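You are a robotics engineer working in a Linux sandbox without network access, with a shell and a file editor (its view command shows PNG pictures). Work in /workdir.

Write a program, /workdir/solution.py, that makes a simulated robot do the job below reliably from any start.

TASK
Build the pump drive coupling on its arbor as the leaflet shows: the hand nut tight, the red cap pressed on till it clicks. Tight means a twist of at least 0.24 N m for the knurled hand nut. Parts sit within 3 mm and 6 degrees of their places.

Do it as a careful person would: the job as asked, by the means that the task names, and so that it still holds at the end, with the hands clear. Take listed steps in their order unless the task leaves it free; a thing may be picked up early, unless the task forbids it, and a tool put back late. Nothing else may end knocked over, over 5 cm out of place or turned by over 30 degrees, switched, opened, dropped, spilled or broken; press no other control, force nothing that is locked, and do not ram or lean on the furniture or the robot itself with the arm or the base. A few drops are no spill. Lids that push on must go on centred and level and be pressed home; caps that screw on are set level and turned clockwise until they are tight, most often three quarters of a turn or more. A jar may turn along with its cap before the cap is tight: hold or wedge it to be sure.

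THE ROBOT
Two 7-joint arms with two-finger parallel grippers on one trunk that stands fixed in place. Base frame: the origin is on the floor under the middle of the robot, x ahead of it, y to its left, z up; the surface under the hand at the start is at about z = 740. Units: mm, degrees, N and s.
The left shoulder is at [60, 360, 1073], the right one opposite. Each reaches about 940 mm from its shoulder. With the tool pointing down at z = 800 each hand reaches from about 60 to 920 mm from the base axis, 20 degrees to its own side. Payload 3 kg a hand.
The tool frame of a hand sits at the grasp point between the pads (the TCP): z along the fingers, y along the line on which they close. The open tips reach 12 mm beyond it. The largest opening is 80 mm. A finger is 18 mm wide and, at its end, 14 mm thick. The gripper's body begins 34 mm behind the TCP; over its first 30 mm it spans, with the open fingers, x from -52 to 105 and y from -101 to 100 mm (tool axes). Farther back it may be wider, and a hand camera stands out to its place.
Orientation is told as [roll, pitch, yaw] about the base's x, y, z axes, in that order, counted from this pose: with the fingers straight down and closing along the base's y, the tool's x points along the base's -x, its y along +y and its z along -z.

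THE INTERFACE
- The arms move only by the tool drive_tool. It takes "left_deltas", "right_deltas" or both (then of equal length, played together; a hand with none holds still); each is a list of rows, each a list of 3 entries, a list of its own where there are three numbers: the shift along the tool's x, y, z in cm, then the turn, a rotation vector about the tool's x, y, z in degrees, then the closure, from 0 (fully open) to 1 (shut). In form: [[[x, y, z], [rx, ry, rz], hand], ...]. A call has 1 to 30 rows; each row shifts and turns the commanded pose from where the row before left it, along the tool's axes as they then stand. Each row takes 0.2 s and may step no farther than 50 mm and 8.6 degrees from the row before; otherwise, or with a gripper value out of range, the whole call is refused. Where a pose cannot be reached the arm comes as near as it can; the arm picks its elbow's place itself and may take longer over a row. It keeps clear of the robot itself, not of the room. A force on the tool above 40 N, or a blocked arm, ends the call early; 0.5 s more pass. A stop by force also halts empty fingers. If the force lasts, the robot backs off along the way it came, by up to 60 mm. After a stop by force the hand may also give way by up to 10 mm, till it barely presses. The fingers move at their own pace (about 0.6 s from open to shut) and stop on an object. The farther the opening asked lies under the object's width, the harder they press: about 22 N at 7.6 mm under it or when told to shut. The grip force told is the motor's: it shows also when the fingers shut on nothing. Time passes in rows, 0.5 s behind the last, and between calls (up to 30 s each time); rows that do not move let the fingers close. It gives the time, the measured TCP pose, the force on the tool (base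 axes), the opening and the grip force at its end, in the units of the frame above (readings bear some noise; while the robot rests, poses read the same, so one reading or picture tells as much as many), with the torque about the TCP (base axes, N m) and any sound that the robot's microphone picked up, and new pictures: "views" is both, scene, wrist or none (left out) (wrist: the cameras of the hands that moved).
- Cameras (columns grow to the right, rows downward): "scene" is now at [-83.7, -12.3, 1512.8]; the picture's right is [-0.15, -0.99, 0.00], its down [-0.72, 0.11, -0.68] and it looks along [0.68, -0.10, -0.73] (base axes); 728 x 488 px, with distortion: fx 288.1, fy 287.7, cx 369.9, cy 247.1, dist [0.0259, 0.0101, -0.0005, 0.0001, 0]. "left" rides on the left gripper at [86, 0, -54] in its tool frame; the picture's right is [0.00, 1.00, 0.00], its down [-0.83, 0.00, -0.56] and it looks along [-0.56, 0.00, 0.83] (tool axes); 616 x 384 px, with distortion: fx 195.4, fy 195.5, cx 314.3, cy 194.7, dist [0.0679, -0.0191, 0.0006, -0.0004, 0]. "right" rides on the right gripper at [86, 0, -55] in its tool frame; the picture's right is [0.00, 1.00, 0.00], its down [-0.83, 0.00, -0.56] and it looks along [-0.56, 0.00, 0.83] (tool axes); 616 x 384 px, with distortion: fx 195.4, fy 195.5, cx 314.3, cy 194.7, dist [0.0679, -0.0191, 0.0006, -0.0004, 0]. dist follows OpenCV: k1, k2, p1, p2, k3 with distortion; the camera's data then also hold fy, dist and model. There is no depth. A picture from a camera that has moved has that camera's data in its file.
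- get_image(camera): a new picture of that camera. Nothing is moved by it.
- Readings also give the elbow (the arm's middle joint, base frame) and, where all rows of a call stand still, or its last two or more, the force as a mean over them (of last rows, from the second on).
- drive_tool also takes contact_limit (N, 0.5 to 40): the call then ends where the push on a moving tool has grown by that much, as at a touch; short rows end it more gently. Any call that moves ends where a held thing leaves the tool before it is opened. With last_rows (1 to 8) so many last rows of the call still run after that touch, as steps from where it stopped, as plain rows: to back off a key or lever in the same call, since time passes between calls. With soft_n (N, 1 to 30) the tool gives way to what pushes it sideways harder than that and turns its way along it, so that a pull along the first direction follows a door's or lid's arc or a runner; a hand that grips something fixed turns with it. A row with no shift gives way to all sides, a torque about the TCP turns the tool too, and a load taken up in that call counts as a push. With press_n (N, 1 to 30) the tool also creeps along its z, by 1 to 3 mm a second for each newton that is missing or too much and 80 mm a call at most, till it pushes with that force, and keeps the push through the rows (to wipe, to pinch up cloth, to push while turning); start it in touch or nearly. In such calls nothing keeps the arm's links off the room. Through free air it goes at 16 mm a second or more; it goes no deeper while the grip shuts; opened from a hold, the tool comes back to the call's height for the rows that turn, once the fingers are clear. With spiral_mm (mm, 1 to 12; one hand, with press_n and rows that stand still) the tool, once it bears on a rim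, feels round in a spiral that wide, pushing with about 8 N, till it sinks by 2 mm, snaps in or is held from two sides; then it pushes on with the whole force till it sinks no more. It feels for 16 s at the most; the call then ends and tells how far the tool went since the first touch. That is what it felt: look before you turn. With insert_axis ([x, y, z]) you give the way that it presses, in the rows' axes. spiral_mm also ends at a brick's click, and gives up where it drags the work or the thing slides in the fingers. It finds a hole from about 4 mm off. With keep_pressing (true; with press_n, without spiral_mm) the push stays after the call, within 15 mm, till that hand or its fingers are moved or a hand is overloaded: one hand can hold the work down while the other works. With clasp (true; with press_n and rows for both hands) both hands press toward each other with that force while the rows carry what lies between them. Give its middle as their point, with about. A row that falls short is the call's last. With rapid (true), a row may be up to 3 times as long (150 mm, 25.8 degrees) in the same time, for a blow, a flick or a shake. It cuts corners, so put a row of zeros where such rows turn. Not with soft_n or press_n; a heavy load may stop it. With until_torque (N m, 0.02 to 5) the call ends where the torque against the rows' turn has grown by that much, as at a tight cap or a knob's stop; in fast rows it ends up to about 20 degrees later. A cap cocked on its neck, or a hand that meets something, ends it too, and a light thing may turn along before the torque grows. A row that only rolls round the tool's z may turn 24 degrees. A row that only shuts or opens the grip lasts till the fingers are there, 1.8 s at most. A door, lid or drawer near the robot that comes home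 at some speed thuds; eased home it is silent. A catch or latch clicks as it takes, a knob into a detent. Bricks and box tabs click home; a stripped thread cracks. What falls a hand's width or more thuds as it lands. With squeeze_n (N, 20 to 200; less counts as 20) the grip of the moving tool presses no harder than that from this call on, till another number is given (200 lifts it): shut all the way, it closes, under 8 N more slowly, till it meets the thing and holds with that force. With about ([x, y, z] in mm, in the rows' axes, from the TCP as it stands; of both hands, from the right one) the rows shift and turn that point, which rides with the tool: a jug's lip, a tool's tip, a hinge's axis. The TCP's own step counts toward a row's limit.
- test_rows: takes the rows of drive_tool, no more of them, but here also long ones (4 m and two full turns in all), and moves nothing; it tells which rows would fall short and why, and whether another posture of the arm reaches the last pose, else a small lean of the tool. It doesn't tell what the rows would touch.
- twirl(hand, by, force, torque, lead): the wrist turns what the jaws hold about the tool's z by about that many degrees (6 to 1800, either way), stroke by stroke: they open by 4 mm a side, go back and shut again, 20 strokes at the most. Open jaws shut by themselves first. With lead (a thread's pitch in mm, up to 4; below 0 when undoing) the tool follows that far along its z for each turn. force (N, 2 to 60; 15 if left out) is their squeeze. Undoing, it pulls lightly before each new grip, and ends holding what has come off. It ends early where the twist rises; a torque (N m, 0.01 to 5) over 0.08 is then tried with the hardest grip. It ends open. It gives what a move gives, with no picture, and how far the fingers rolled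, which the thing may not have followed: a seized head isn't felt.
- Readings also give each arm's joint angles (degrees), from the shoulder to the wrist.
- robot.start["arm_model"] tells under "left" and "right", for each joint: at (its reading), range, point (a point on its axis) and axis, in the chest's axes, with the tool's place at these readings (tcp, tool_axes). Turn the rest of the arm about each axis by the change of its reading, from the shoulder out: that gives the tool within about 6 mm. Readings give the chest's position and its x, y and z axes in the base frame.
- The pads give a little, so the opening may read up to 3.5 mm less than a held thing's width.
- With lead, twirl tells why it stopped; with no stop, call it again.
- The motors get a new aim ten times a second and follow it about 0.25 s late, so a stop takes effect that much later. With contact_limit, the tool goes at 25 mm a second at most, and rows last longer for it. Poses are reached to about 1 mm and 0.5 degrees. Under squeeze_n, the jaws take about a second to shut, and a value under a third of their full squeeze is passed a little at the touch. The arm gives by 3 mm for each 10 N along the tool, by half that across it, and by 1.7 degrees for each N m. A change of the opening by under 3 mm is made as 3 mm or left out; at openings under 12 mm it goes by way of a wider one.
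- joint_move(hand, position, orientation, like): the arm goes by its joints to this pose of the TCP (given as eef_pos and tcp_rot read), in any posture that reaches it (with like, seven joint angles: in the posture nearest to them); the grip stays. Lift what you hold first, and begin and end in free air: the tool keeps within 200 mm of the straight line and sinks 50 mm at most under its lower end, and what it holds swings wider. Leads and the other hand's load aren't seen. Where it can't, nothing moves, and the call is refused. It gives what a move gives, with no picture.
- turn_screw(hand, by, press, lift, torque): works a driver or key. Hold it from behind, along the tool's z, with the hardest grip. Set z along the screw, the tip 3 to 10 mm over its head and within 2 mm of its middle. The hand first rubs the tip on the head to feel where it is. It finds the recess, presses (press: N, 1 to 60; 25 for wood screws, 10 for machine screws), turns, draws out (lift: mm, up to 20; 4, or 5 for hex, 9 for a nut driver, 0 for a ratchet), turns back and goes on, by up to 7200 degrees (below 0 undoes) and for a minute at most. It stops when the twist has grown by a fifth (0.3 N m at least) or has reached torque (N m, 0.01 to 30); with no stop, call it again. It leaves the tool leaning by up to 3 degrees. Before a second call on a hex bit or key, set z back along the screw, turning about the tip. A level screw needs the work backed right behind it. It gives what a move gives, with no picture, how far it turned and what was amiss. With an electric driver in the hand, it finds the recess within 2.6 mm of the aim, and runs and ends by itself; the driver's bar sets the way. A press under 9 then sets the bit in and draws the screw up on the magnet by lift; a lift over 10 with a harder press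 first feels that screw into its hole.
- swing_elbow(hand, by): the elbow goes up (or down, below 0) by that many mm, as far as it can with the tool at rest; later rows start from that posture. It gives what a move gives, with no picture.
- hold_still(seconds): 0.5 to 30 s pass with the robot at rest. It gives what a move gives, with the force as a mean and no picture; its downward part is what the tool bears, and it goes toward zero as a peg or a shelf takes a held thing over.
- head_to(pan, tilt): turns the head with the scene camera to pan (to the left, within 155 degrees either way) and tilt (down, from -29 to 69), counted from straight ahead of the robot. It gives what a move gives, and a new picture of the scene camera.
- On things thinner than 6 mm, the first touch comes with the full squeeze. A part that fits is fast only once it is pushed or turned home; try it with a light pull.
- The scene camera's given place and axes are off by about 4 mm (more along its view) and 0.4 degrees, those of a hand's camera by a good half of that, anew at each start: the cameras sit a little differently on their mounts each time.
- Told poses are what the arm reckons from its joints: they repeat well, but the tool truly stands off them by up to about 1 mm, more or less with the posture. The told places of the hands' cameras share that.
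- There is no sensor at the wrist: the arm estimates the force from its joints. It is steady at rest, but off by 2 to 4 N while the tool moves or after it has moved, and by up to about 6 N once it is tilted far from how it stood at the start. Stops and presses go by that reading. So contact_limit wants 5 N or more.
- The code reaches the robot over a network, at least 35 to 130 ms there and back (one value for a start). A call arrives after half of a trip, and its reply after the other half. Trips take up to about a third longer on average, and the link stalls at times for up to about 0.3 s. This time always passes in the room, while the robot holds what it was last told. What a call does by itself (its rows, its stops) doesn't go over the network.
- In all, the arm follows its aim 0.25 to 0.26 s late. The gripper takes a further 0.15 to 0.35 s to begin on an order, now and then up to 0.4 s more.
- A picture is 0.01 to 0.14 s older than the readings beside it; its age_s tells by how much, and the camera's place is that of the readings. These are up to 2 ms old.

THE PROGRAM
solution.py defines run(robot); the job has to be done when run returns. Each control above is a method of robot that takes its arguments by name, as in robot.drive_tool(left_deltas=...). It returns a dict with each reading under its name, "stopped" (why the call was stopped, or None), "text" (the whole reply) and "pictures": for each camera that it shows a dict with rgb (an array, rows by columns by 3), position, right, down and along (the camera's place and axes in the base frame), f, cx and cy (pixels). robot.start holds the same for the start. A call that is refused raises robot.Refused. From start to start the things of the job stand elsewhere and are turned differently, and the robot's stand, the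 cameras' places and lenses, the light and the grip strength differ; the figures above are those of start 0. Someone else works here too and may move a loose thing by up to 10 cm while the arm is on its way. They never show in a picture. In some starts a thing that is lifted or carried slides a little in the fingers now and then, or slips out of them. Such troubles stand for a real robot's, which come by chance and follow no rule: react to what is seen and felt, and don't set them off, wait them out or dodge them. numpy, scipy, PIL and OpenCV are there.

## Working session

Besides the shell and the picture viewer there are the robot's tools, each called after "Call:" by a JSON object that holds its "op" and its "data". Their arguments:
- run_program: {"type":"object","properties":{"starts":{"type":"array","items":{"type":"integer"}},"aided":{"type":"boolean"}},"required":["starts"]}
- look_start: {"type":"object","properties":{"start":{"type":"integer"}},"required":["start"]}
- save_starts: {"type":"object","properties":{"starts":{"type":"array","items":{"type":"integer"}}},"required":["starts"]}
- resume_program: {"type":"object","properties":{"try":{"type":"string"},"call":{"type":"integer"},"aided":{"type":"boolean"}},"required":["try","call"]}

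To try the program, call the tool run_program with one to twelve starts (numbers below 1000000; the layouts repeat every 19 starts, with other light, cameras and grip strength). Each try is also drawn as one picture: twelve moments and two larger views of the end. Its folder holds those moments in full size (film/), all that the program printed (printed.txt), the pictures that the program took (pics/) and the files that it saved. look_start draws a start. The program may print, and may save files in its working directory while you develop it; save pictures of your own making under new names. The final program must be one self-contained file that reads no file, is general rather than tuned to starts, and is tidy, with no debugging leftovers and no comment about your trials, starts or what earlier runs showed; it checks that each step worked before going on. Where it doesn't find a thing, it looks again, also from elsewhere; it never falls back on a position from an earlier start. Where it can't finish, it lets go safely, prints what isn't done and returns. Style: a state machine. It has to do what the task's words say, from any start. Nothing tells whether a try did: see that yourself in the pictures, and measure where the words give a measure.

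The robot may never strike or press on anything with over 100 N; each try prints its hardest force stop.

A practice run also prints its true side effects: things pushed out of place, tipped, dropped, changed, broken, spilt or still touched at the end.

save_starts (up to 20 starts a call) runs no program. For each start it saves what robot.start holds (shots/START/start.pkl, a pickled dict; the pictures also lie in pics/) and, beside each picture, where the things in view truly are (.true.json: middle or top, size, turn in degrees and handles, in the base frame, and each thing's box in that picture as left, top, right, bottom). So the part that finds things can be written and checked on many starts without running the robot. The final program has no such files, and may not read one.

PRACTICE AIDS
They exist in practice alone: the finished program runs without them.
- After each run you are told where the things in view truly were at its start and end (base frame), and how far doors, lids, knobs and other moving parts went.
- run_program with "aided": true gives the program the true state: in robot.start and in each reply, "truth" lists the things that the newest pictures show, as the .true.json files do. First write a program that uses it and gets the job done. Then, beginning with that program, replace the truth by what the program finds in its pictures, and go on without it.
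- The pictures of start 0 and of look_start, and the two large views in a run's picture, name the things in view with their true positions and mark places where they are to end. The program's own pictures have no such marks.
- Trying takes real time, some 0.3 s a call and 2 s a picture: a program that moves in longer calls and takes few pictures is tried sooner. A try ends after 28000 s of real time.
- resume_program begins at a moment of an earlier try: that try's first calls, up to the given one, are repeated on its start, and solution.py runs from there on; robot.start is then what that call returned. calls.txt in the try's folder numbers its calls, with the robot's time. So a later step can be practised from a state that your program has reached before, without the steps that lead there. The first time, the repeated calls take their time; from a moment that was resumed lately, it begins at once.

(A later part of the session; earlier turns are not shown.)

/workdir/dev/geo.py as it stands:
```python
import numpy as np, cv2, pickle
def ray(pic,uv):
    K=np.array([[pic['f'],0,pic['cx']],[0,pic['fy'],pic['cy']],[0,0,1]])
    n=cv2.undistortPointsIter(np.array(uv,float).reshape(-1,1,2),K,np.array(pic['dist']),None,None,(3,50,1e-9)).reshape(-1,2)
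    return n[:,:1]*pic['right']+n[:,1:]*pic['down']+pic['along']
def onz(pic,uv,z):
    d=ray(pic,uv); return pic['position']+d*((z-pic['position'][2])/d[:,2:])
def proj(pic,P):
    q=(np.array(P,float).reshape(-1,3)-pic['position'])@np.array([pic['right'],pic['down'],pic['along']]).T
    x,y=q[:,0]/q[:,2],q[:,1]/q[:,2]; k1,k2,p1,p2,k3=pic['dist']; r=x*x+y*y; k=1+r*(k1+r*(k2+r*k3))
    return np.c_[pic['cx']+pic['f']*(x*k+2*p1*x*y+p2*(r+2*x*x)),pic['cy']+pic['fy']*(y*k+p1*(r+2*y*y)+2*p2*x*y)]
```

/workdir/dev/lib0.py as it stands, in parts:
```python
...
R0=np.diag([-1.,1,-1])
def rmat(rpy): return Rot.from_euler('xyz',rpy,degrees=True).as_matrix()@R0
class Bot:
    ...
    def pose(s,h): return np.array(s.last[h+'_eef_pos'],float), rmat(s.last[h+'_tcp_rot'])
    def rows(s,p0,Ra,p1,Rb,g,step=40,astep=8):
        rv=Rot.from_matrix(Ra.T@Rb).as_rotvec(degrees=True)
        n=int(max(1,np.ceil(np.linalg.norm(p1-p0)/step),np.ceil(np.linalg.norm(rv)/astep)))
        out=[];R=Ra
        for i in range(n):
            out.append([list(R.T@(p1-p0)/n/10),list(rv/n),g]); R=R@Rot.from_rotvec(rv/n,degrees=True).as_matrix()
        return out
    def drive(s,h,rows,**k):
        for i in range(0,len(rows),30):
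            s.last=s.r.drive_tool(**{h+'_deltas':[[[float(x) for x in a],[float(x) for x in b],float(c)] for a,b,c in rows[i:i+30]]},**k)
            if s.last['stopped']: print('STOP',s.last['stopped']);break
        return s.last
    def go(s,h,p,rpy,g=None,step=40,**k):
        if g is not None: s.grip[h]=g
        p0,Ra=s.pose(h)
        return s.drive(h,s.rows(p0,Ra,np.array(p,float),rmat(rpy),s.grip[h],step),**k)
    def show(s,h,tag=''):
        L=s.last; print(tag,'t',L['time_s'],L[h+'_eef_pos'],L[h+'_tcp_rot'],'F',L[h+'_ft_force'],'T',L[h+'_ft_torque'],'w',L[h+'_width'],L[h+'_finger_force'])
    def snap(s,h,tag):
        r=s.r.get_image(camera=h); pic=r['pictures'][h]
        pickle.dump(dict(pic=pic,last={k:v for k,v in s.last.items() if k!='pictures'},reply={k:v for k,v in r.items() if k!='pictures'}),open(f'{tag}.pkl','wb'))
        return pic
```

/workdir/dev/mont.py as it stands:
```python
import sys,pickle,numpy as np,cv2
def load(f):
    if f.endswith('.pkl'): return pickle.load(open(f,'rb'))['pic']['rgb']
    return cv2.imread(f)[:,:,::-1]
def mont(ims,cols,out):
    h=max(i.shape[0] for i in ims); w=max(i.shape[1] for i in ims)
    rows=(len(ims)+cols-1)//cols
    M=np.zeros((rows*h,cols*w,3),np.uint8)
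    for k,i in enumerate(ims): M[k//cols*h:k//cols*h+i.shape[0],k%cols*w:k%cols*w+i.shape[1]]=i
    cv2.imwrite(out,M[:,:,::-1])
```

View /tmp/a.png

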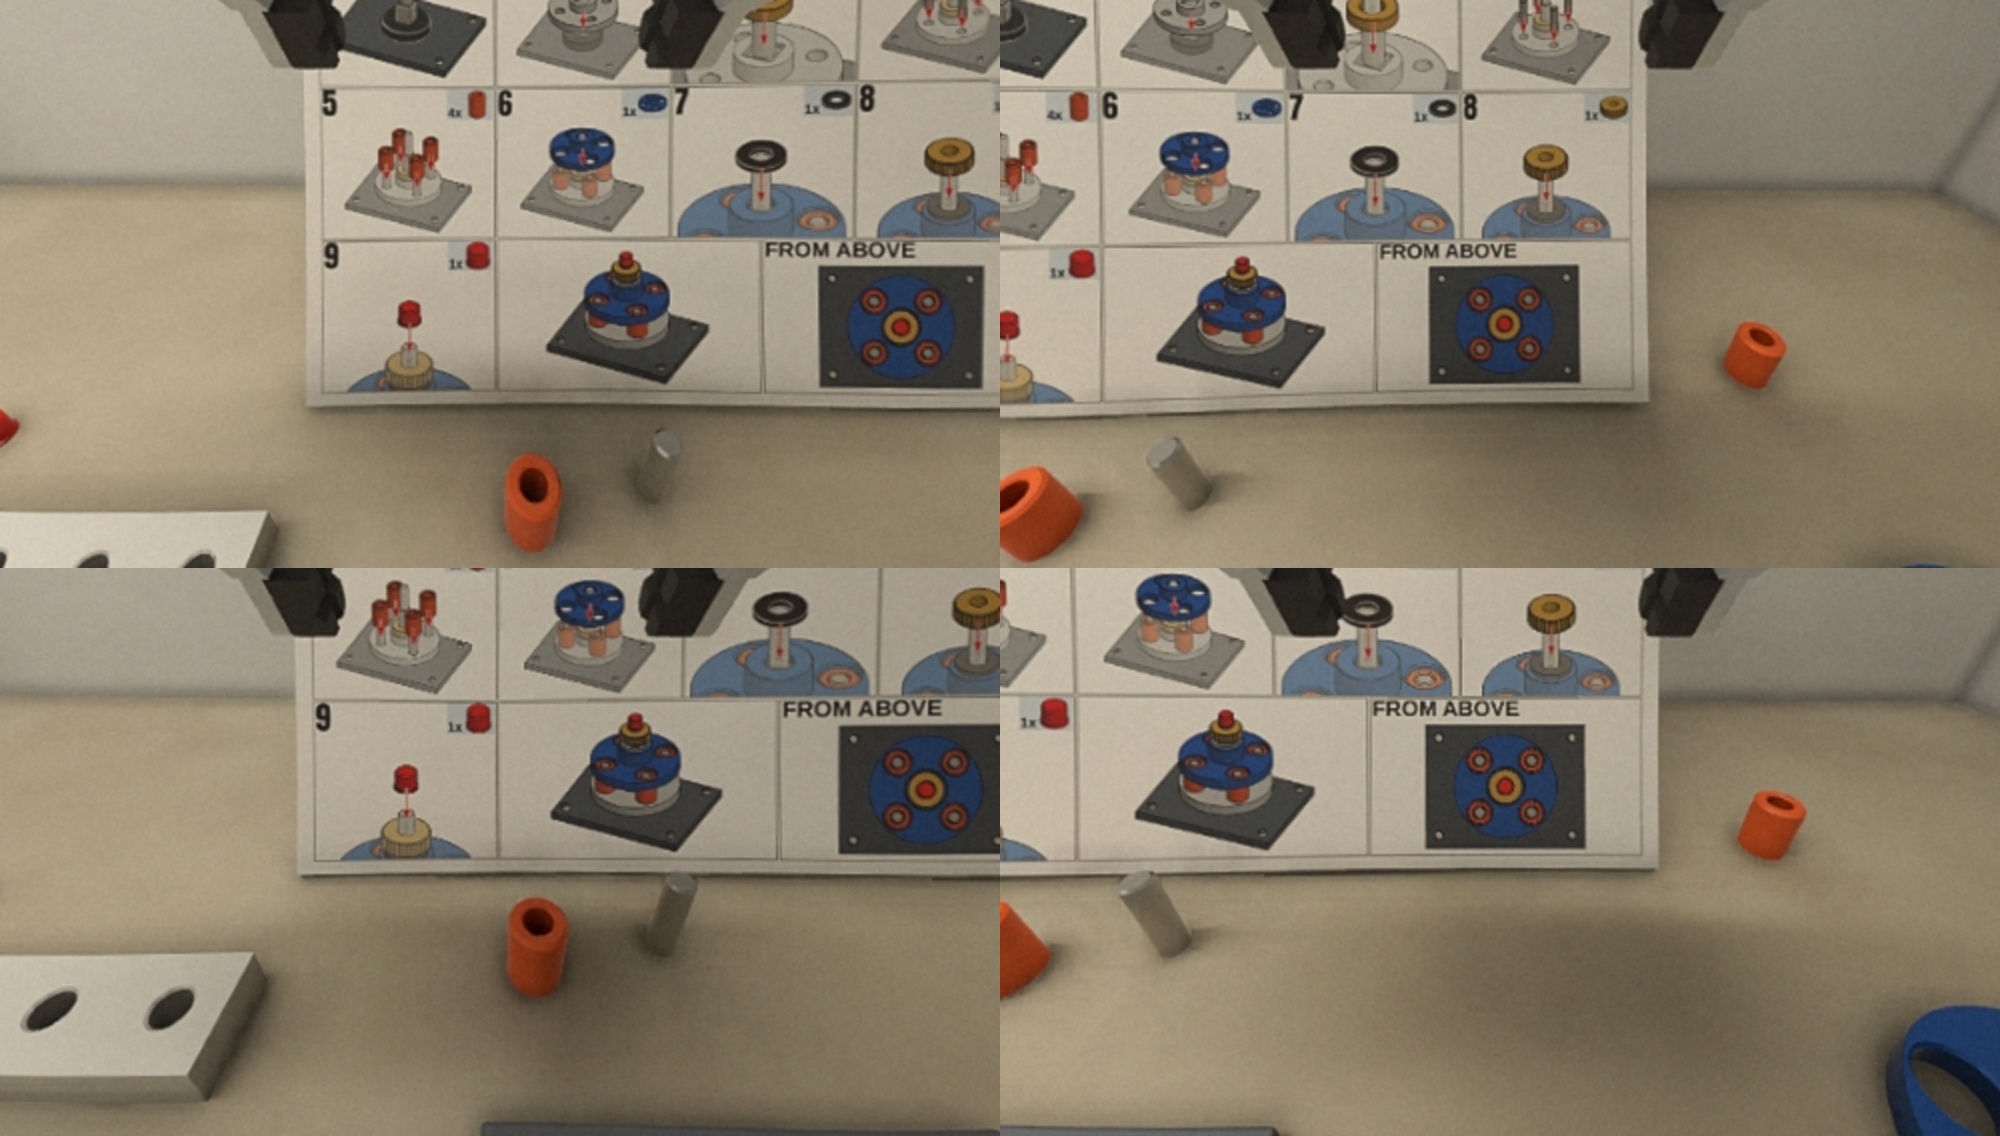

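```bash
cd /workdir; python3 -c "
import sys; sys.path.insert(0,'dev')
from mont import *
d='runs/002_start0/'
def c(n,x0=188,y0=90,w=240,h=240): return cv2.resize(load(d+n+'.pkl')[y0:y0+h,x0:x0+w][::-1,::-1],(600,600),interpolation=cv2.INTER_CUBIC)
mont([c('arb0',y0=60),c('arb1',y0=60),c('square-bore_drive_hub'),c('pump-side_hub'),c('spacer_collar',248,160,120,120),c('knurled_hand_nut',248,160,120,120),c('thrust_washer',248,160,120,120),c('thread_guard_cap',248,160,120,120),c('drive_pin',248,160,120,120)],3,'/tmp/a.png')
"
```

```text
(no output)
```

View /tmp/a.png

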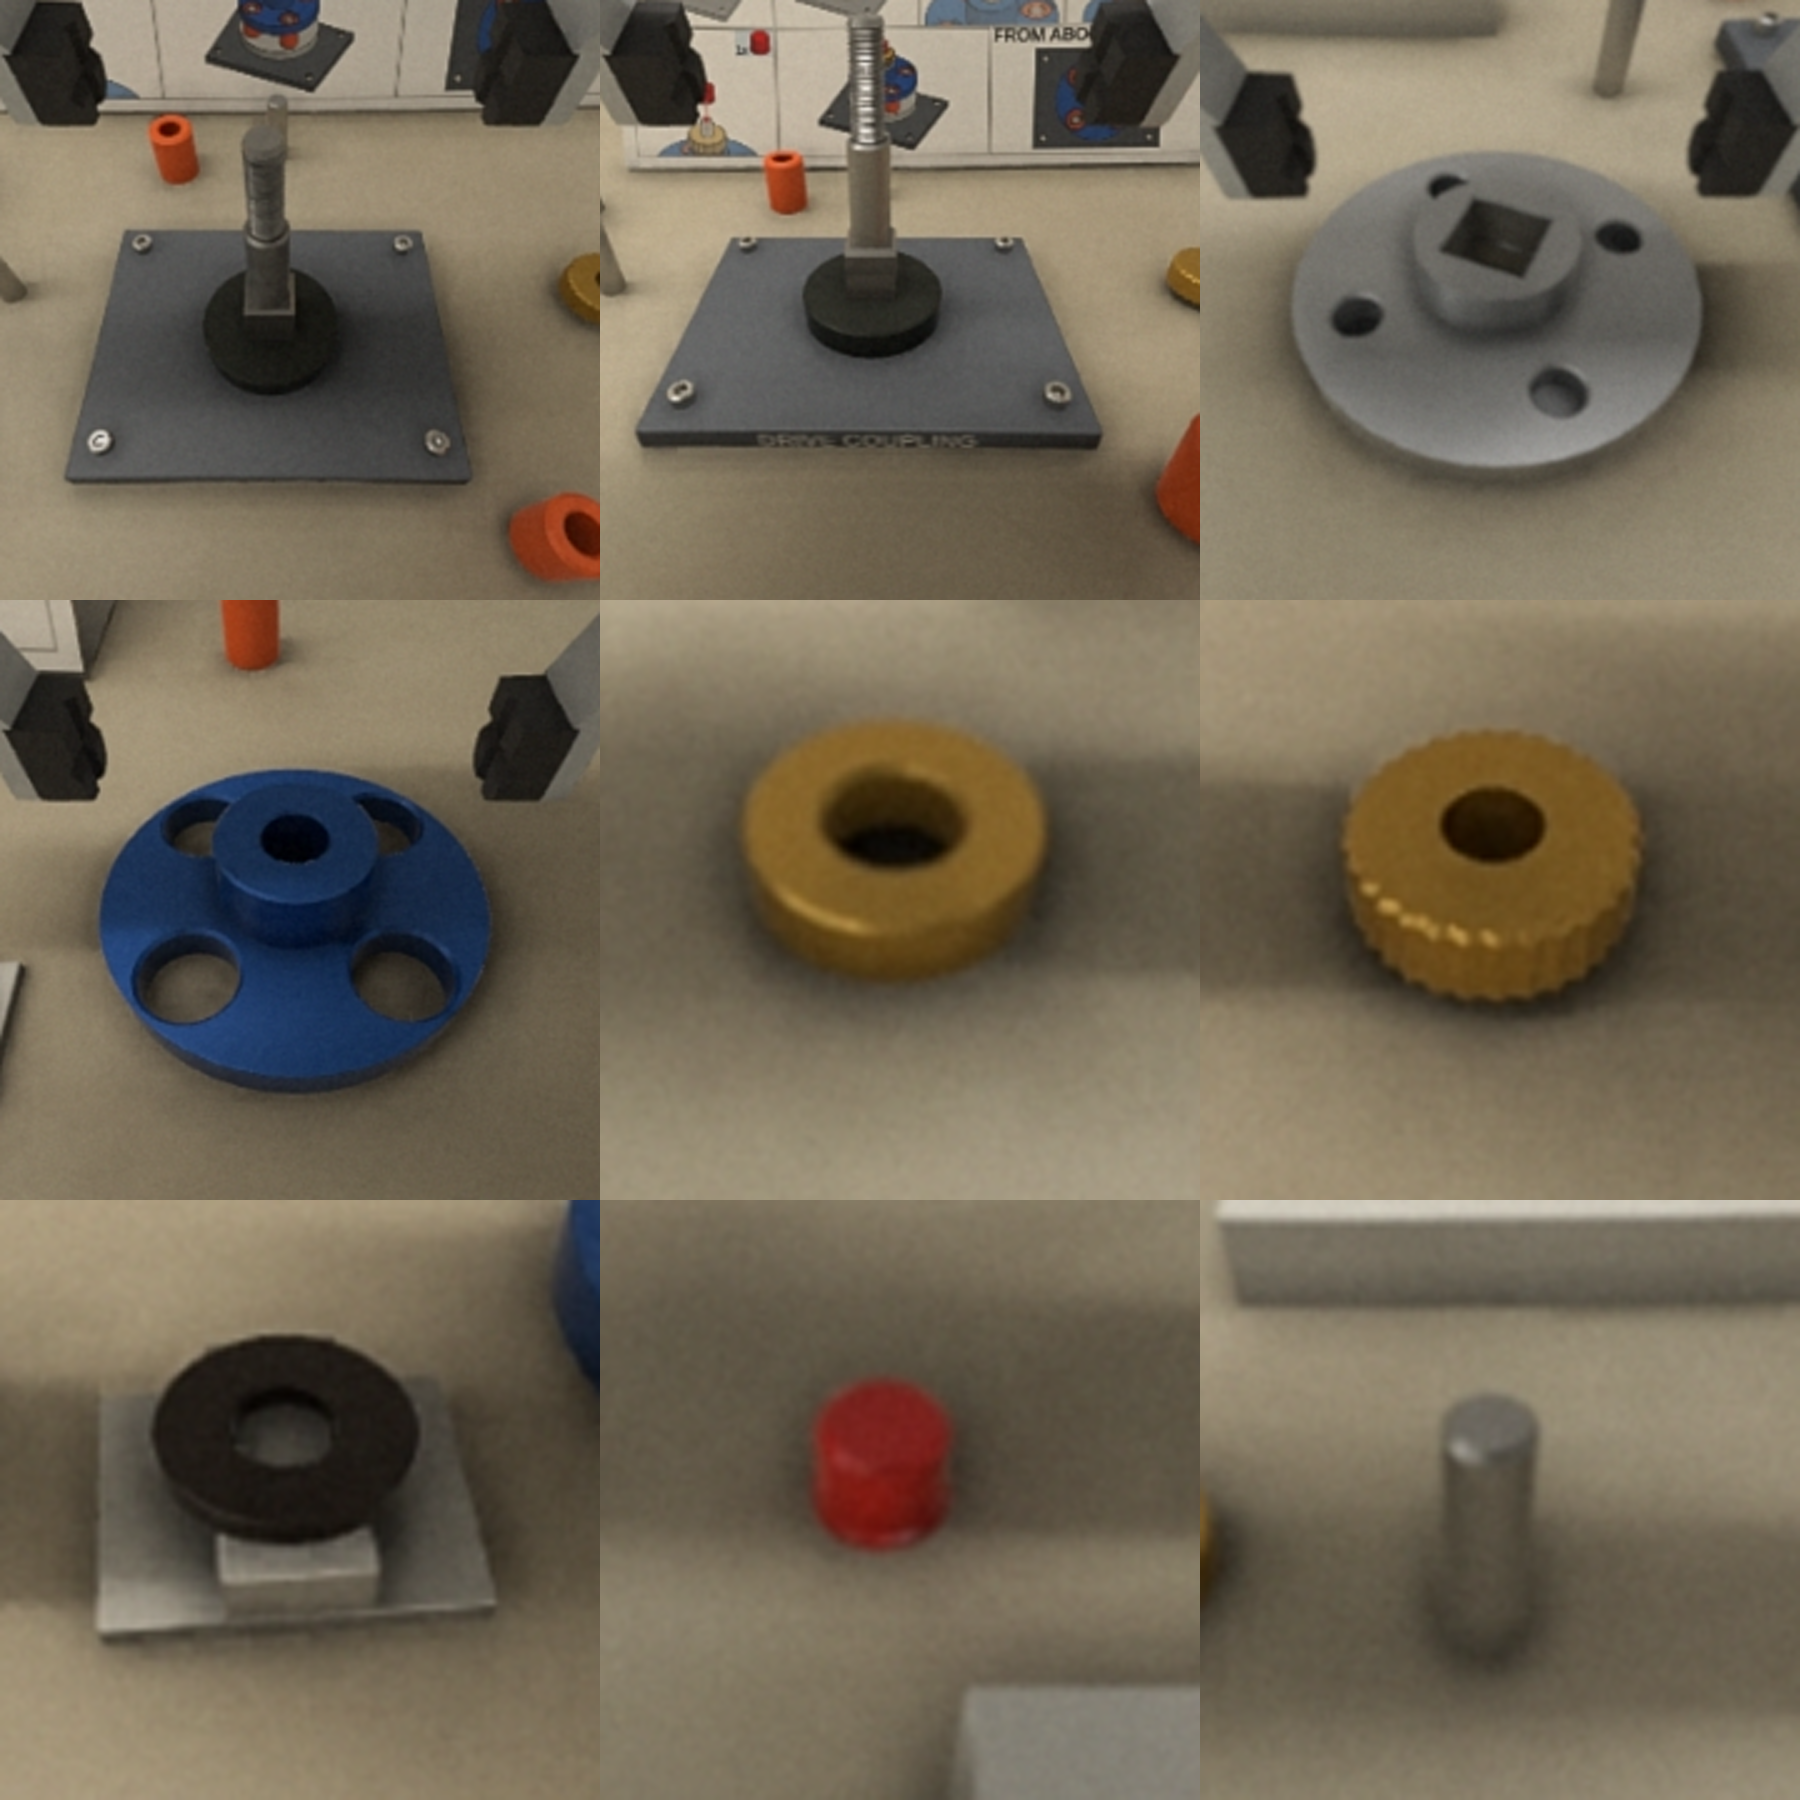

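```bash
cd /workdir; cat > dev/meas0.py <<'E'
import sys; sys.path.insert(0,'dev')
from geo import *
d='runs/002_start0/'
L=lambda n:pickle.load(open(d+n+'.pkl','rb'))['pic']
def uv(p,x0=188,y0=90,w=240,ox=0,oy=0):
    s=w/600; return (x0+w-(p[0]-ox)*s-.5, y0+w-(p[1]-oy)*s-.5)
def tri(obs):
    A=np.zeros((3,3));b=np.zeros(3)
    for pic,u in obs:
        r=ray(pic,[u])[0]; r/=np.linalg.norm(r); M=np.eye(3)-np.outer(r,r); A+=M;b+=M@pic['position']
    return np.linalg.solve(A,b).round(1)
a0,a1=L('arb0'),L('arb1')
for n,p,q in [('fl',(66,478),(637,432)),('fr',(470,478),(1102,434)),('bl',(124,231),(732,238)),('br',(421,231),(1022,238)),('screw fl',(99,440),(680,391)),('screw fr',(437,441),(1057,393)),('screw bl',(142,242),(747,243)),('screw br',(403,242),(1004,242)),
  ('top',(263,145),(866,18)),('sq fl',(245,314),(845,258)),('sq fr',(295,314),(896,259)),('sq foot',(270,333),(870,291)),('round front',(267,250),(869,146)),('disc front',(272,386),(872,337)),('disc back',(272,266),(872,251))]:
    print(n,tri([(a0,uv(p,y0=60)),(a1,uv(q,y0=60,ox=600))]))
h=L('square-bore_drive_hub')
for n,p,z in [('boss l',(1414,240),766),('boss r',(1582,240),766),('sq',(1473,199),766),('sq',(1553,220),766),('sq',(1526,278),766),('sq',(1438,252),766),('fl',(1292,310),752),('fr',(1703,310),752),('h1',(1357,316),752),('h2',(1559,391),752),('h3',(1619,237),752),('h2l',(1529,391),752),('h2r',(1589,391),752)]:
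    print(n,onz(h,[uv(p,ox=1200)],z).round(1))
h=L('pump-side_hub')
for n,p,z in [('boss l',(213,845),772),('boss r',(378,845),772),('bl',(261,838),772),('br',(330,838),772),('fl',(100,920),750),('fr',(491,920),750),('h',(132,980),750),('h',(241,980),750),('h',(350,980),750),('h',(461,980),750)]:
    print(n,onz(h,[uv(p,oy=600)],z).round(1))
for nm,ox,oy,z,ps in [('spacer_collar',600,600,750,[(744,828),(1048,828),(820,815),(970,815)]),('knurled_hand_nut',1200,600,756,[(1342,835),(1642,835),(1441,825),(1546,825)]),('thrust_washer',0,1200,756,[(152,1432),(420,1432),(232,1428),(335,1428)]),('thread_guard_cap',600,1200,754,[(816,1432),(951,1432)]),('drive_pin',1200,1200,784,[(1441,1430),(1538,1430)])]:
    print(nm,onz(L(nm),[uv(p,248,160,120,ox,oy) for p in ps],z).round(1).tolist())
E
python3 dev/meas0.py; python3 -c "
from PIL import Image
im=Image.open('runs/002_start0/film.png'); print(im.size)"; ls runs/002_start0/film
```

```text
fl [573.8 -38.5 746.2]
fr [ 573.  -196.2  746.4]
bl [694.9 -39.2 747.3]
br [ 694.5 -197.2  747.1]
screw fl [586.3 -50.1 752.1]
screw fr [ 585.3 -184.1  752.1]
screw bl [685.3 -50.4 750.2]
screw br [ 684.1 -185.1  751.4]
top [ 631.5 -117.8  865.2]
sq fl [ 626.  -107.8  782.1]
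sq fr [ 626.3 -127.8  781.4]
sq foot [ 625.5 -117.4  765.9]
round front [ 623.7 -118.1  828.9]
disc front [ 604.5 -118.4  760.4]
disc back [ 663.9 -117.4  759.7]
boss l [[555.4  77.8 766. ]]
boss r [[555.3  38.3 766. ]]
sq [[569.7  64.  766. ]]
sq [[562.1  44.6 766. ]]
sq [[543.7  52.1 766. ]]
sq [[551.6  72.  766. ]]
fl [[545.4 108.5 752. ]]
fr [[545.2   7.5 752. ]]
h1 [[543.6  92.5 752. ]]
h2 [[522.8  44.8 752. ]]
h3 [[570.4  24.  752. ]]
h2l [[522.8  51.5 752. ]]
h2r [[522.8  38.2 752. ]]
boss l [[ 674.9 -423.4  772. ]]
boss r [[ 674.8 -460.7  772. ]]
bl [[ 677.1 -434.2  772. ]]
br [[ 677.1 -450.   772. ]]
fl [[ 670.  -392.3  750. ]]
fr [[ 669.8 -492.4  750. ]]
h [[ 652.4 -403.4  750. ]]
h [[ 652.3 -429.2  750. ]]
h [[ 652.3 -455.1  750. ]]
h [[ 652.3 -481.3  750. ]]
spacer_collar [[637.6, 250.2, 750.0], [637.5, 214.6, 750.0], [639.8, 241.4, 750.0], [639.7, 223.6, 750.0]]
knurled_hand_nut [[654.2, -260.9, 756.0], [654.4, -294.7, 756.0], [655.9, -272.0, 756.0], [656.0, -284.0, 756.0]]
thrust_washer [[636.5, -332.6, 756.0], [636.4, -363.1, 756.0], [637.2, -341.7, 756.0], [637.1, -353.5, 756.0]]
thread_guard_cap [[782.6, 234.8, 754.0], [782.7, 218.9, 754.0]]
drive_pin [[626.2, 176.9, 784.0], [626.1, 165.5, 784.0]]
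(1280, 1000)
00_0s.png
01_5s.png
02_11s.png
03_16s.png
04_23s.png
05_30s.png
06_30s.png
07_35s.png
08_41s.png
09_47s.png
10_52s.png
11_52s.png
```

View /workdir/runs/002_start0/film.png

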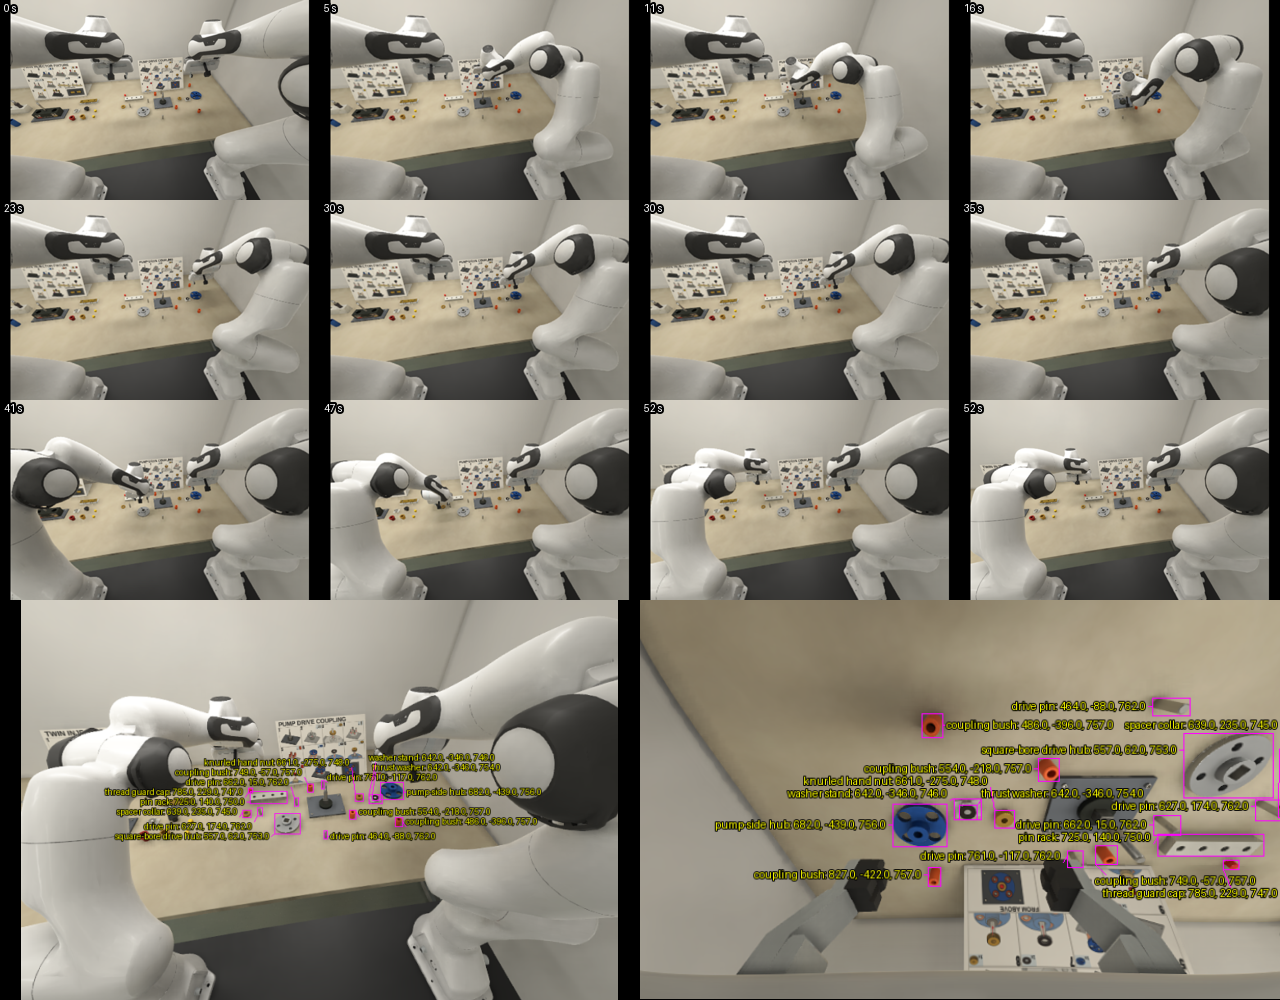

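```bash
cd /workdir; cat > dev/e2.py <<'E'
def run(robot):
    b=Bot(robot)
    h='right'
    ax,ay=637,-119
    b.go(h,[ax,ay,900],[0,0,0]); b.show(h)
    for i in range(3):
        b.drive(h,[[[0,0,0],[0,0,0],0]]); b.show(h,'zero')
    for i in range(6):
        b.drive(h,[[[0.03,0,0],[0,0,0],0]]); b.show(h,'x.3')
    for i in range(5):
        b.drive(h,[[[0,0.1,0],[0,0,0],0]]); b.show(h,'y1')
    for i in range(4):
        b.go(h,[ax,ay,900],[0,0,0]); b.show(h,'servo')
    for tx in [0,-15,-22,-26,-30,-34,-38,-45,-55,15,22,26,30,34,38,45,55,65,75,85]:
        b.go(h,[ax+tx,ay,850],[0,0,0])
        b.go(h,[ax+tx,ay,850],[0,0,0])
        r=b.go(h,[ax+tx,ay,788],[0,0,0],step=3,contact_limit=6); b.show(h,f'tx {tx}')
        if tx==0: print(r['text'])
        p,_=b.pose(h)
        b.go(h,[p[0],p[1],850],[0,0,0])
    b.go(h,[ax,ay,950],[0,0,0])
    b.go(h,[500,-100,950],[0,0,0])
    b.go('left',[500,170,950],[0,0,0])
    b.go('left',[500,150,950],[-60,0,0]);
    b.go('left',[500,130,950],[0,-56,-90]);b.snap('left','side')
E
cat dev/lib0.py dev/e2.py > solution.py; sed -i "/\[-60,0,0\]/d; s/\[500,130,950\],\[0,-56,-90\]/[500,120,950],[0,-45,-80]/" solution.py
```

```text
(no output)
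```

Call:
{"op": "run_program", "data": {"starts": [0]}}

```text
start 0: the program ran to its end; ended at 133 s after 104 calls; force stops 25, the hardest at 63 N; side effects: none; picture: runs/003_start0/film.png
truly, at the start (base frame, mm): drive pin middle [761.0, -117.0, 762.0], turned -132.0 degrees; coupling bush middle [554.0, -218.0, 757.0], turned 105.0 degrees; drive pin middle [662.0, 15.0, 762.0], turned -90.0 degrees; coupling bush middle [749.0, -57.0, 757.0], turned 65.0 degrees; drive pin middle [627.0, 174.0, 762.0], turned -58.0 degrees; coupling bush middle [827.0, -422.0, 757.0], turned -90.0 degrees; drive pin middle [464.0, -88.0, 762.0], turned -160.0 degrees; coupling bush middle [486.0, -396.0, 757.0], turned -148.0 degrees; square-bore drive hub middle [557.0, 62.0, 753.0], turned 66.0 degrees; spacer collar middle [639.0, 235.0, 745.0], turned 168.0 degrees; pump-side hub middle [682.0, -439.0, 756.0], turned -179.0 degrees; thrust washer middle [642.0, -346.0, 754.0], turned -85.0 degrees; knurled hand nut middle [661.0, -275.0, 748.0], turned 8.0 degrees; thread guard cap middle [785.0, 229.0, 747.0], turned -105.0 degrees; washer stand middle [642.0, -346.0, 746.0], turned -85.0 degrees; pin rack middle [725.0, 140.0, 750.0], turned -90.0 degrees
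truly, at the end (base frame, mm): drive pin middle [761.0, -117.0, 762.0], turned -132.0 degrees; coupling bush middle [554.0, -218.0, 757.0], turned 105.0 degrees; drive pin middle [662.0, 15.0, 762.0], turned -90.0 degrees; coupling bush middle [749.0, -57.0, 757.0], turned 65.0 degrees; drive pin middle [627.0, 174.0, 762.0], turned -58.0 degrees; coupling bush middle [827.0, -422.0, 757.0], turned -90.0 degrees; drive pin middle [464.0, -88.0, 762.0], turned -160.0 degrees; coupling bush middle [486.0, -396.0, 757.0], turned -148.0 degrees; square-bore drive hub middle [557.0, 62.0, 753.0], turned 66.0 degrees; spacer collar middle [639.0, 235.0, 745.0], turned 168.0 degrees; pump-side hub middle [682.0, -439.0, 756.0], turned -179.0 degrees; thrust washer middle [642.0, -346.0, 754.0], turned -85.0 degrees; knurled hand nut middle [661.0, -275.0, 748.0], turned 8.0 degrees; thread guard cap middle [785.0, 229.0, 747.0], turned -105.0 degrees; pin rack middle [725.0, 140.0, 750.0], turned -90.0 degrees; washer stand middle [642.0, -346.0, 746.0], turned -85.0 degrees
by as much as was asked; the commanded pose now lies on the row's line, as far along as the tool got
tx 22 t 64.5 [610.7, -119.3, 809.5] [-1.1, 0.4, 1.0] F [1.1, -0.9, -2.7] T [-0.02, 0.07, -0.18] w 80.2 0.2
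STOP stopped in row 2 (right hand): the force on the tool passed its limit at 40 N (the readings are from after the stop); the commanded pose is now the measured one
STOP stopped in row 2 (right hand): the force on the tool passed its limit at 44 N (the readings are from after the stop); the commanded pose is now the measured one
STOP stopped in row 2 (right hand): the force on the tool passed its limit at 46 N (the readings are from after the stop); the commanded pose is now the measured one
STOP stopped in row 2 (right hand): the force on the tool changed by as much as was asked; the commanded pose now lies on the row's line, as far along as the tool got
tx 26 t 68.4 [610.0, -119.2, 822.0] [-1.0, 1.0, 0.9] F [-3.0, -1.0, 1.0] T [0.01, -0.21, -0.31] w 80.2 0.2
tx 30 t 75.9 [667.1, -118.3, 786.7] [-0.2, 0.2, 0.0] F [-0.2, -0.8, 1.0] T [0.09, -0.07, -0.26] w 80.2 0.0
tx 34 t 83.2 [671.6, -118.1, 787.6] [-0.1, 0.0, 0.0] F [-0.4, 0.2, 0.2] T [-0.01, -0.26, -0.16] w 80.2 0.1
tx 38 t 90.6 [675.6, -118.6, 787.4] [0.0, 0.2, 0.0] F [-0.7, 0.5, -1.5] T [0.0, -0.18, -0.14] w 80.2 0.0
tx 45 t 97.9 [681.4, -118.7, 789.0] [0.1, 0.0, 0.0] F [-0.1, 1.1, 0.0] T [-0.16, -0.08, -0.21] w 80.2 0.0
STOP stopped in row 21 (right hand): the force on the tool changed by as much as was asked; the commanded pose now lies on the row's line, as far along as the tool got
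tx 55 t 105.4 [692.3, -118.7, 791.5] [0.1, -0.3, 0.0] F [-1.9, 0.3, 0.5] T [0.0, -0.31, -0.1] w 80.2 0.0
STOP stopped in row 20 (right hand): the force on the tool changed by as much as was asked; the commanded pose now lies on the row's line, as far along as the tool got
tx 65 t 112.6 [702.4, -118.8, 795.5] [0.2, -0.2, 0.0] F [1.0, -0.1, 0.0] T [-0.01, 0.07, -0.17] w 80.2 0.0
STOP stopped in row 17 (right hand): the force on the tool changed by as much as was asked; the commanded pose now lies on the row's line, as far along as the tool got
tx 75 t 119.0 [711.3, -118.9, 808.7] [0.2, -0.2, 0.1] F [1.0, -0.3, 1.2] T [0.0, -0.02, -0.36] w 80.2 0.0
STOP stopped in row 14 (right hand): the force on the tool changed by as much as was asked; the commanded pose now lies on the row's line, as far along as the tool got
tx 85 t 125.0 [721.7, -118.9, 814.9] [0.3, 0.2, 0.1] F [1.5, 1.2, -1.6] T [-0.1, 0.09, -0.18] w 80.2 0.2
```

```bash
cd /workdir; grep -v "^left_\|^chest\|^head" runs/003_start0/printed.txt | cut -c1-150 | sed 's/STOP stopped in row/S/; s/(right hand): the force on the tool//; s/; the commanded.*//' | head -75; python3 -c "
import sys; sys.path.insert(0,'dev')
from mont import *
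mont([cv2.resize(load('runs/003_start0/side.pkl')[::-1,::-1][40:300,150:450],None,fx=3,fy=3,interpolation=cv2.INTER_CUBIC)],1,'/tmp/a.png')"
```

```text
 t 2.2 [636.7, -119.4, 900.0] [-0.1, 0.2, -0.1] F [-0.5, -1.3, -1.1] T [0.11, -0.17, -0.14] w 80.2 0.0
zero t 3.0 [636.5, -119.5, 899.7] [0.0, 0.1, -0.1] F [0.0, -0.5, -0.4] T [0.06, -0.07, -0.17] w 80.2 0.1
zero t 3.8 [636.5, -119.5, 899.7] [0.0, 0.1, -0.1] F [0.2, -0.6, -0.6] T [0.08, -0.05, -0.17] w 80.2 0.0
zero t 4.5 [636.5, -119.5, 899.7] [0.0, 0.1, -0.1] F [0.1, -0.5, -0.4] T [0.07, -0.06, -0.17] w 80.2 0.0
x.3 t 5.3 [636.5, -119.5, 899.7] [0.0, 0.1, -0.1] F [0.1, -0.6, -0.4] T [0.08, -0.06, -0.17] w 80.2 0.0
x.3 t 6.1 [636.5, -119.5, 899.6] [0.0, 0.1, -0.1] F [0.2, -0.6, -0.5] T [0.08, -0.05, -0.17] w 80.2 0.0
x.3 t 6.9 [636.5, -119.5, 899.6] [0.0, 0.1, -0.1] F [0.1, -0.4, -0.4] T [0.05, -0.06, -0.17] w 80.2 0.0
x.3 t 7.7 [635.4, -119.3, 899.6] [0.0, 0.1, -0.1] F [0.2, -2.1, -0.8] T [0.23, -0.03, -0.16] w 80.2 0.0
x.3 t 8.4 [635.6, -119.4, 899.7] [0.0, 0.1, -0.1] F [0.3, -2.1, -0.8] T [0.24, -0.03, -0.16] w 80.2 0.0
x.3 t 9.2 [635.5, -119.4, 899.6] [0.0, 0.1, -0.1] F [0.3, -2.2, -0.8] T [0.24, -0.03, -0.15] w 80.2 0.0
y1 t 10.0 [634.9, -118.1, 899.8] [0.0, 0.1, -0.1] F [-1.6, -1.5, 0.2] T [0.15, -0.22, -0.15] w 80.2 0.0
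y1 t 10.8 [634.9, -117.0, 899.6] [0.0, 0.1, -0.1] F [-1.8, 0.0, 0.0] T [0.04, -0.22, -0.12] w 80.2 0.0
y1 t 11.6 [635.2, -116.2, 899.9] [0.0, 0.1, -0.1] F [-0.7, -0.3, 0.2] T [0.05, -0.13, -0.09] w 80.2 0.0
y1 t 12.4 [635.4, -115.2, 899.6] [0.0, 0.1, -0.1] F [-1.4, -1.2, 0.7] T [0.13, -0.18, -0.07] w 80.2 0.1
y1 t 13.1 [635.5, -114.3, 899.7] [0.0, 0.1, -0.1] F [-0.2, -1.0, 0.5] T [0.09, -0.12, -0.1] w 80.2 0.1
servo t 13.9 [636.4, -118.7, 900.5] [0.1, 0.1, -0.1] F [0.5, 0.5, -0.2] T [-0.08, 0.03, -0.22] w 80.2 0.1
servo t 14.7 [637.7, -119.1, 899.5] [0.0, -0.3, 0.3] F [-0.3, -0.2, -0.2] T [0.0, -0.08, -0.12] w 80.2 0.1
servo t 15.5 [636.6, -119.2, 900.2] [0.1, 0.2, -0.2] F [1.2, -0.1, -2.0] T [0.03, 0.08, -0.27] w 80.2 0.1
servo t 16.3 [636.6, -119.2, 900.2] [0.0, 0.1, -0.1] F [0.1, 0.0, -1.1] T [0.02, -0.03, -0.31] w 80.2 0.1
S 9  changed by as much as was asked
tx 0 t 20.4 [637.3, -119.3, 832.9] [0.1, -0.1, -0.1] F [0.7, -0.2, -1.2] T [0.06, -0.03, -0.37] w 80.2 0.1
time_s: 20.4
right_eef_pos: [637.3, -119.3, 832.9]
right_tcp_rot: [0.1, -0.1, -0.1]
right_ft_force: [0.7, -0.2, -1.2]
right_ft_torque: [0.06, -0.03, -0.37]
right_width: 80.2
right_finger_force: 0.1
right_joint angles: [12.6, 32.9, 10.3, 110.3, -9.1, 37.4, 28.6]
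right_elbow: [290.9, -293.0, 1294.0]
right joints allow a turn about the tool's z of: [130.0, -270.0]
stopped in row 9  changed by as much as was asked
S 8  changed by as much as was asked
tx -15 t 24.9 [622.2, -118.3, 833.0] [0.1, -0.1, 0.4] F [0.4, -0.9, -0.4] T [0.09, 0.14, -0.27] w 80.2 0.0
S 8  passed its limit at 40 N (the readings are from after the stop)
tx -22 t 29.5 [614.8, -119.3, 832.6] [-0.2, 0.3, -0.1] F [0.0, 0.1, -1.2] T [-0.07, -0.07, -0.26] w 80.2 0.1
S 21  changed by as much as was asked
tx -26 t 36.7 [610.6, -118.7, 792.6] [-0.3, 0.1, -0.3] F [-0.1, 2.6, -0.4] T [-0.33, -0.16, -0.19] w 80.2 0.0
S 2  passed its limit at 40 N (the readings are from after the stop)
S 2  passed its limit at 45 N (the readings are from after the stop)
S 2  passed its limit at 60 N (the readings are from after the stop)
S 3  changed by as much as was asked
tx -30 t 40.8 [610.0, -120.8, 804.3] [-0.7, 0.7, -0.3] F [3.1, -0.4, -3.9] T [-0.09, -0.14, -0.32] w 80.2 0.0
S 2  passed its limit at 44 N (the readings are from after the stop)
S 2  passed its limit at 42 N (the readings are from after the stop)
S 2  passed its limit at 44 N (the readings are from after the stop)
S 3  changed by as much as was asked
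tx -34 t 44.9 [610.0, -121.0, 804.6] [-0.8, 0.8, -0.2] F [3.7, 0.3, -4.4] T [-0.12, -0.08, -0.27] w 80.2 0.0
S 2  passed its limit at 44 N (the readings are from after the stop)
S 2  passed its limit at 48 N (the readings are from after the stop)
S 2  passed its limit at 40 N (the readings are from after the stop)
S 3  changed by as much as was asked
tx -38 t 49.0 [610.1, -121.2, 804.9] [-0.8, 0.8, -0.2] F [3.5, -1.7, -3.2] T [0.13, 0.05, -0.32] w 80.2 0.0
S 2  passed its limit at 52 N (the readings are from after the stop)
S 2  passed its limit at 42 N (the readings are from after the stop)
S 2  passed its limit at 42 N (the readings are from after the stop)
S 3  changed by as much as was asked
tx -45 t 52.9 [610.1, -121.3, 805.3] [-0.8, 0.9, -0.1] F [5.8, -0.1, -5.9] T [-0.07, 0.17, -0.19] w 80.2 0.1
S 2  passed its limit at 43 N (the readings are from after the stop)
S 2  passed its limit at 40 N (the readings are from after the stop)
S 2  passed its limit at 40 N (the readings are from after the stop)
S 3  changed by as much as was asked
tx -55 t 56.8 [610.0, -121.1, 805.7] [-0.9, 0.9, -0.1] F [4.0, -0.2, -5.5] T [-0.08, 0.06, -0.23] w 80.2 0.0
S 2  passed its limit at 45 N (the readings are from after the stop)
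S 2  passed its limit at 52 N (the readings are from after the stop)
S 2  passed its limit at 58 N (the readings are from after the stop)
S 2  changed by as much as was asked
tx 15 t 60.7 [610.7, -119.7, 806.1] [-1.2, 0.5, 0.7] F [-1.6, -0.4, -1.0] T [-0.15, -0.3, -0.31] w 80.2 0.1
S 2  passed its limit at 45 N (the readings are from after the stop)
S 2  passed its limit at 45 N (the readings are from after the stop)
S 2  passed its limit at 63 N (the readings are from after the stop)
S 1  changed by as much as was asked
tx 22 t 64.5 [610.7, -119.3, 809.5] [-1.1, 0.4, 1.0] F [1.1, -0.9, -2.7] T [-0.02, 0.07, -0.18] w 80.2 0.2
S 2  passed its limit at 40 N (the readings are from after the stop)
S 2  passed its limit at 44 N (the readings are from after the stop)
```

View /tmp/a.png

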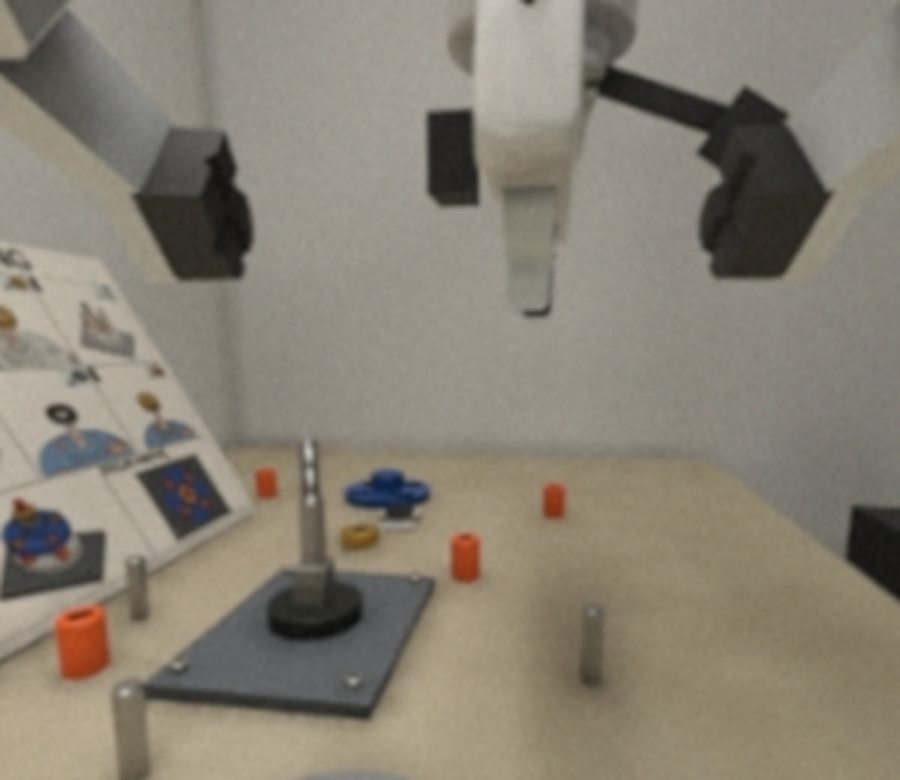

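```bash
cd /workdir; python3 - <<'E'
s=open('dev/lib0.py').read()
s=s.replace("s.n=0\n","s.n=0\n        s.cmd={h:s.pose(h) for h in ('left','right')}\n")
s=s.replace("""        p0,Ra=s.pose(h)
        return s.drive(h,s.rows(p0,Ra,np.array(p,float),rmat(rpy),s.grip[h],step),**k)
""","""        p0,Ra=s.cmd[h]; p=np.array(p,float); Rb=rpy if np.shape(rpy)==(3,3) else rmat(rpy)
        r=s.drive(h,s.rows(p0,Ra,p,Rb,s.grip[h],step)+[[[0,0,0],[0,0,0],s.grip[h]]]*k.pop('rest',0),**k)
        if not r['stopped']: s.cmd[h]=(p,Rb)
        elif 'on the row' in r['stopped']:
            d=p-p0; t=(s.pose(h)[0]-p0)@d/(d@d); s.cmd[h]=(p0+t*d,Rb)
        else: s.cmd[h]=s.pose(h)
        return r
    def hand(s,h,g,**k):
        s.grip[h]=g; return s.drive(h,[[[0,0,0],[0,0,0],g]],**k)
    def err(s,h):
        p,R=s.pose(h); return (p-s.cmd[h][0]).round(1).tolist(),Rot.from_matrix(R@s.cmd[h][1].T).as_rotvec(degrees=True).round(1).tolist()
""")
s=s.replace("print('STOP',s.last['stopped'])","print('STOP',s.last['stopped'][:230])")
s+='''
def tool(yaw,tilt):
    return Rot.from_euler('z',yaw,degrees=True).as_matrix()@Rot.from_euler('y',tilt,degrees=True).as_matrix()@R0
'''
open('dev/lib0.py','w').write(s)
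E
cat > dev/e3.py <<'E'
def run(robot):
    b=Bot(robot)
    h='right'
    P=np.array([600,-119,930.])
    b.go(h,P,[0,0,0]); print(b.err(h))
    for d,step in [(20,40),(20,4),(5,40),(5,1),(2,40)]:
        for i in range(4):
            b.go(h,P+[0,0,d],[0,0,0]); e=b.err(h)
            b.go(h,P,[0,0,0],step=step); e1=b.err(h); f1=b.last['right_ft_force']
            b.go(h,P,[0,0,0],rest=2)
            print(d,step,e[0],e1,b.err(h)[0],f1,b.last['right_ft_force'])
    for i in range(6):
        b.go(h,P+[0,0,.7*(i+1)],[0,0,0]); print('up',b.err(h))
    print(robot.test_rows(right_deltas=[[[-60,0,10],[0,0,0],0]])['text'])
    r=robot.test_rows(right_deltas=[[[0,0,0],[0,0,-90],0],[[0,0,0],[0,0,-90],0]]); print(r)
    r=robot.test_rows(right_deltas=[[[0,0,0],[0,0,90],0],[[0,0,0],[0,0,90],0]]); print(r)
    b.go(h,[500,-100,950],[0,0,-90]); b.show(h)
    b.go('left',[500,170,950],[0,0,0])
    b.go('left',[500,120,950],[0,-45,-80]);b.snap('left','side')
    b.go(h,[500,-100,950],[0,0,0]);b.snap('left','side1')
    b.go(h,[500,-100,950],[0,0,90]);b.snap('left','side2')
E
cat dev/lib0.py dev/e3.py > solution.py
```

```text
(no output)
```

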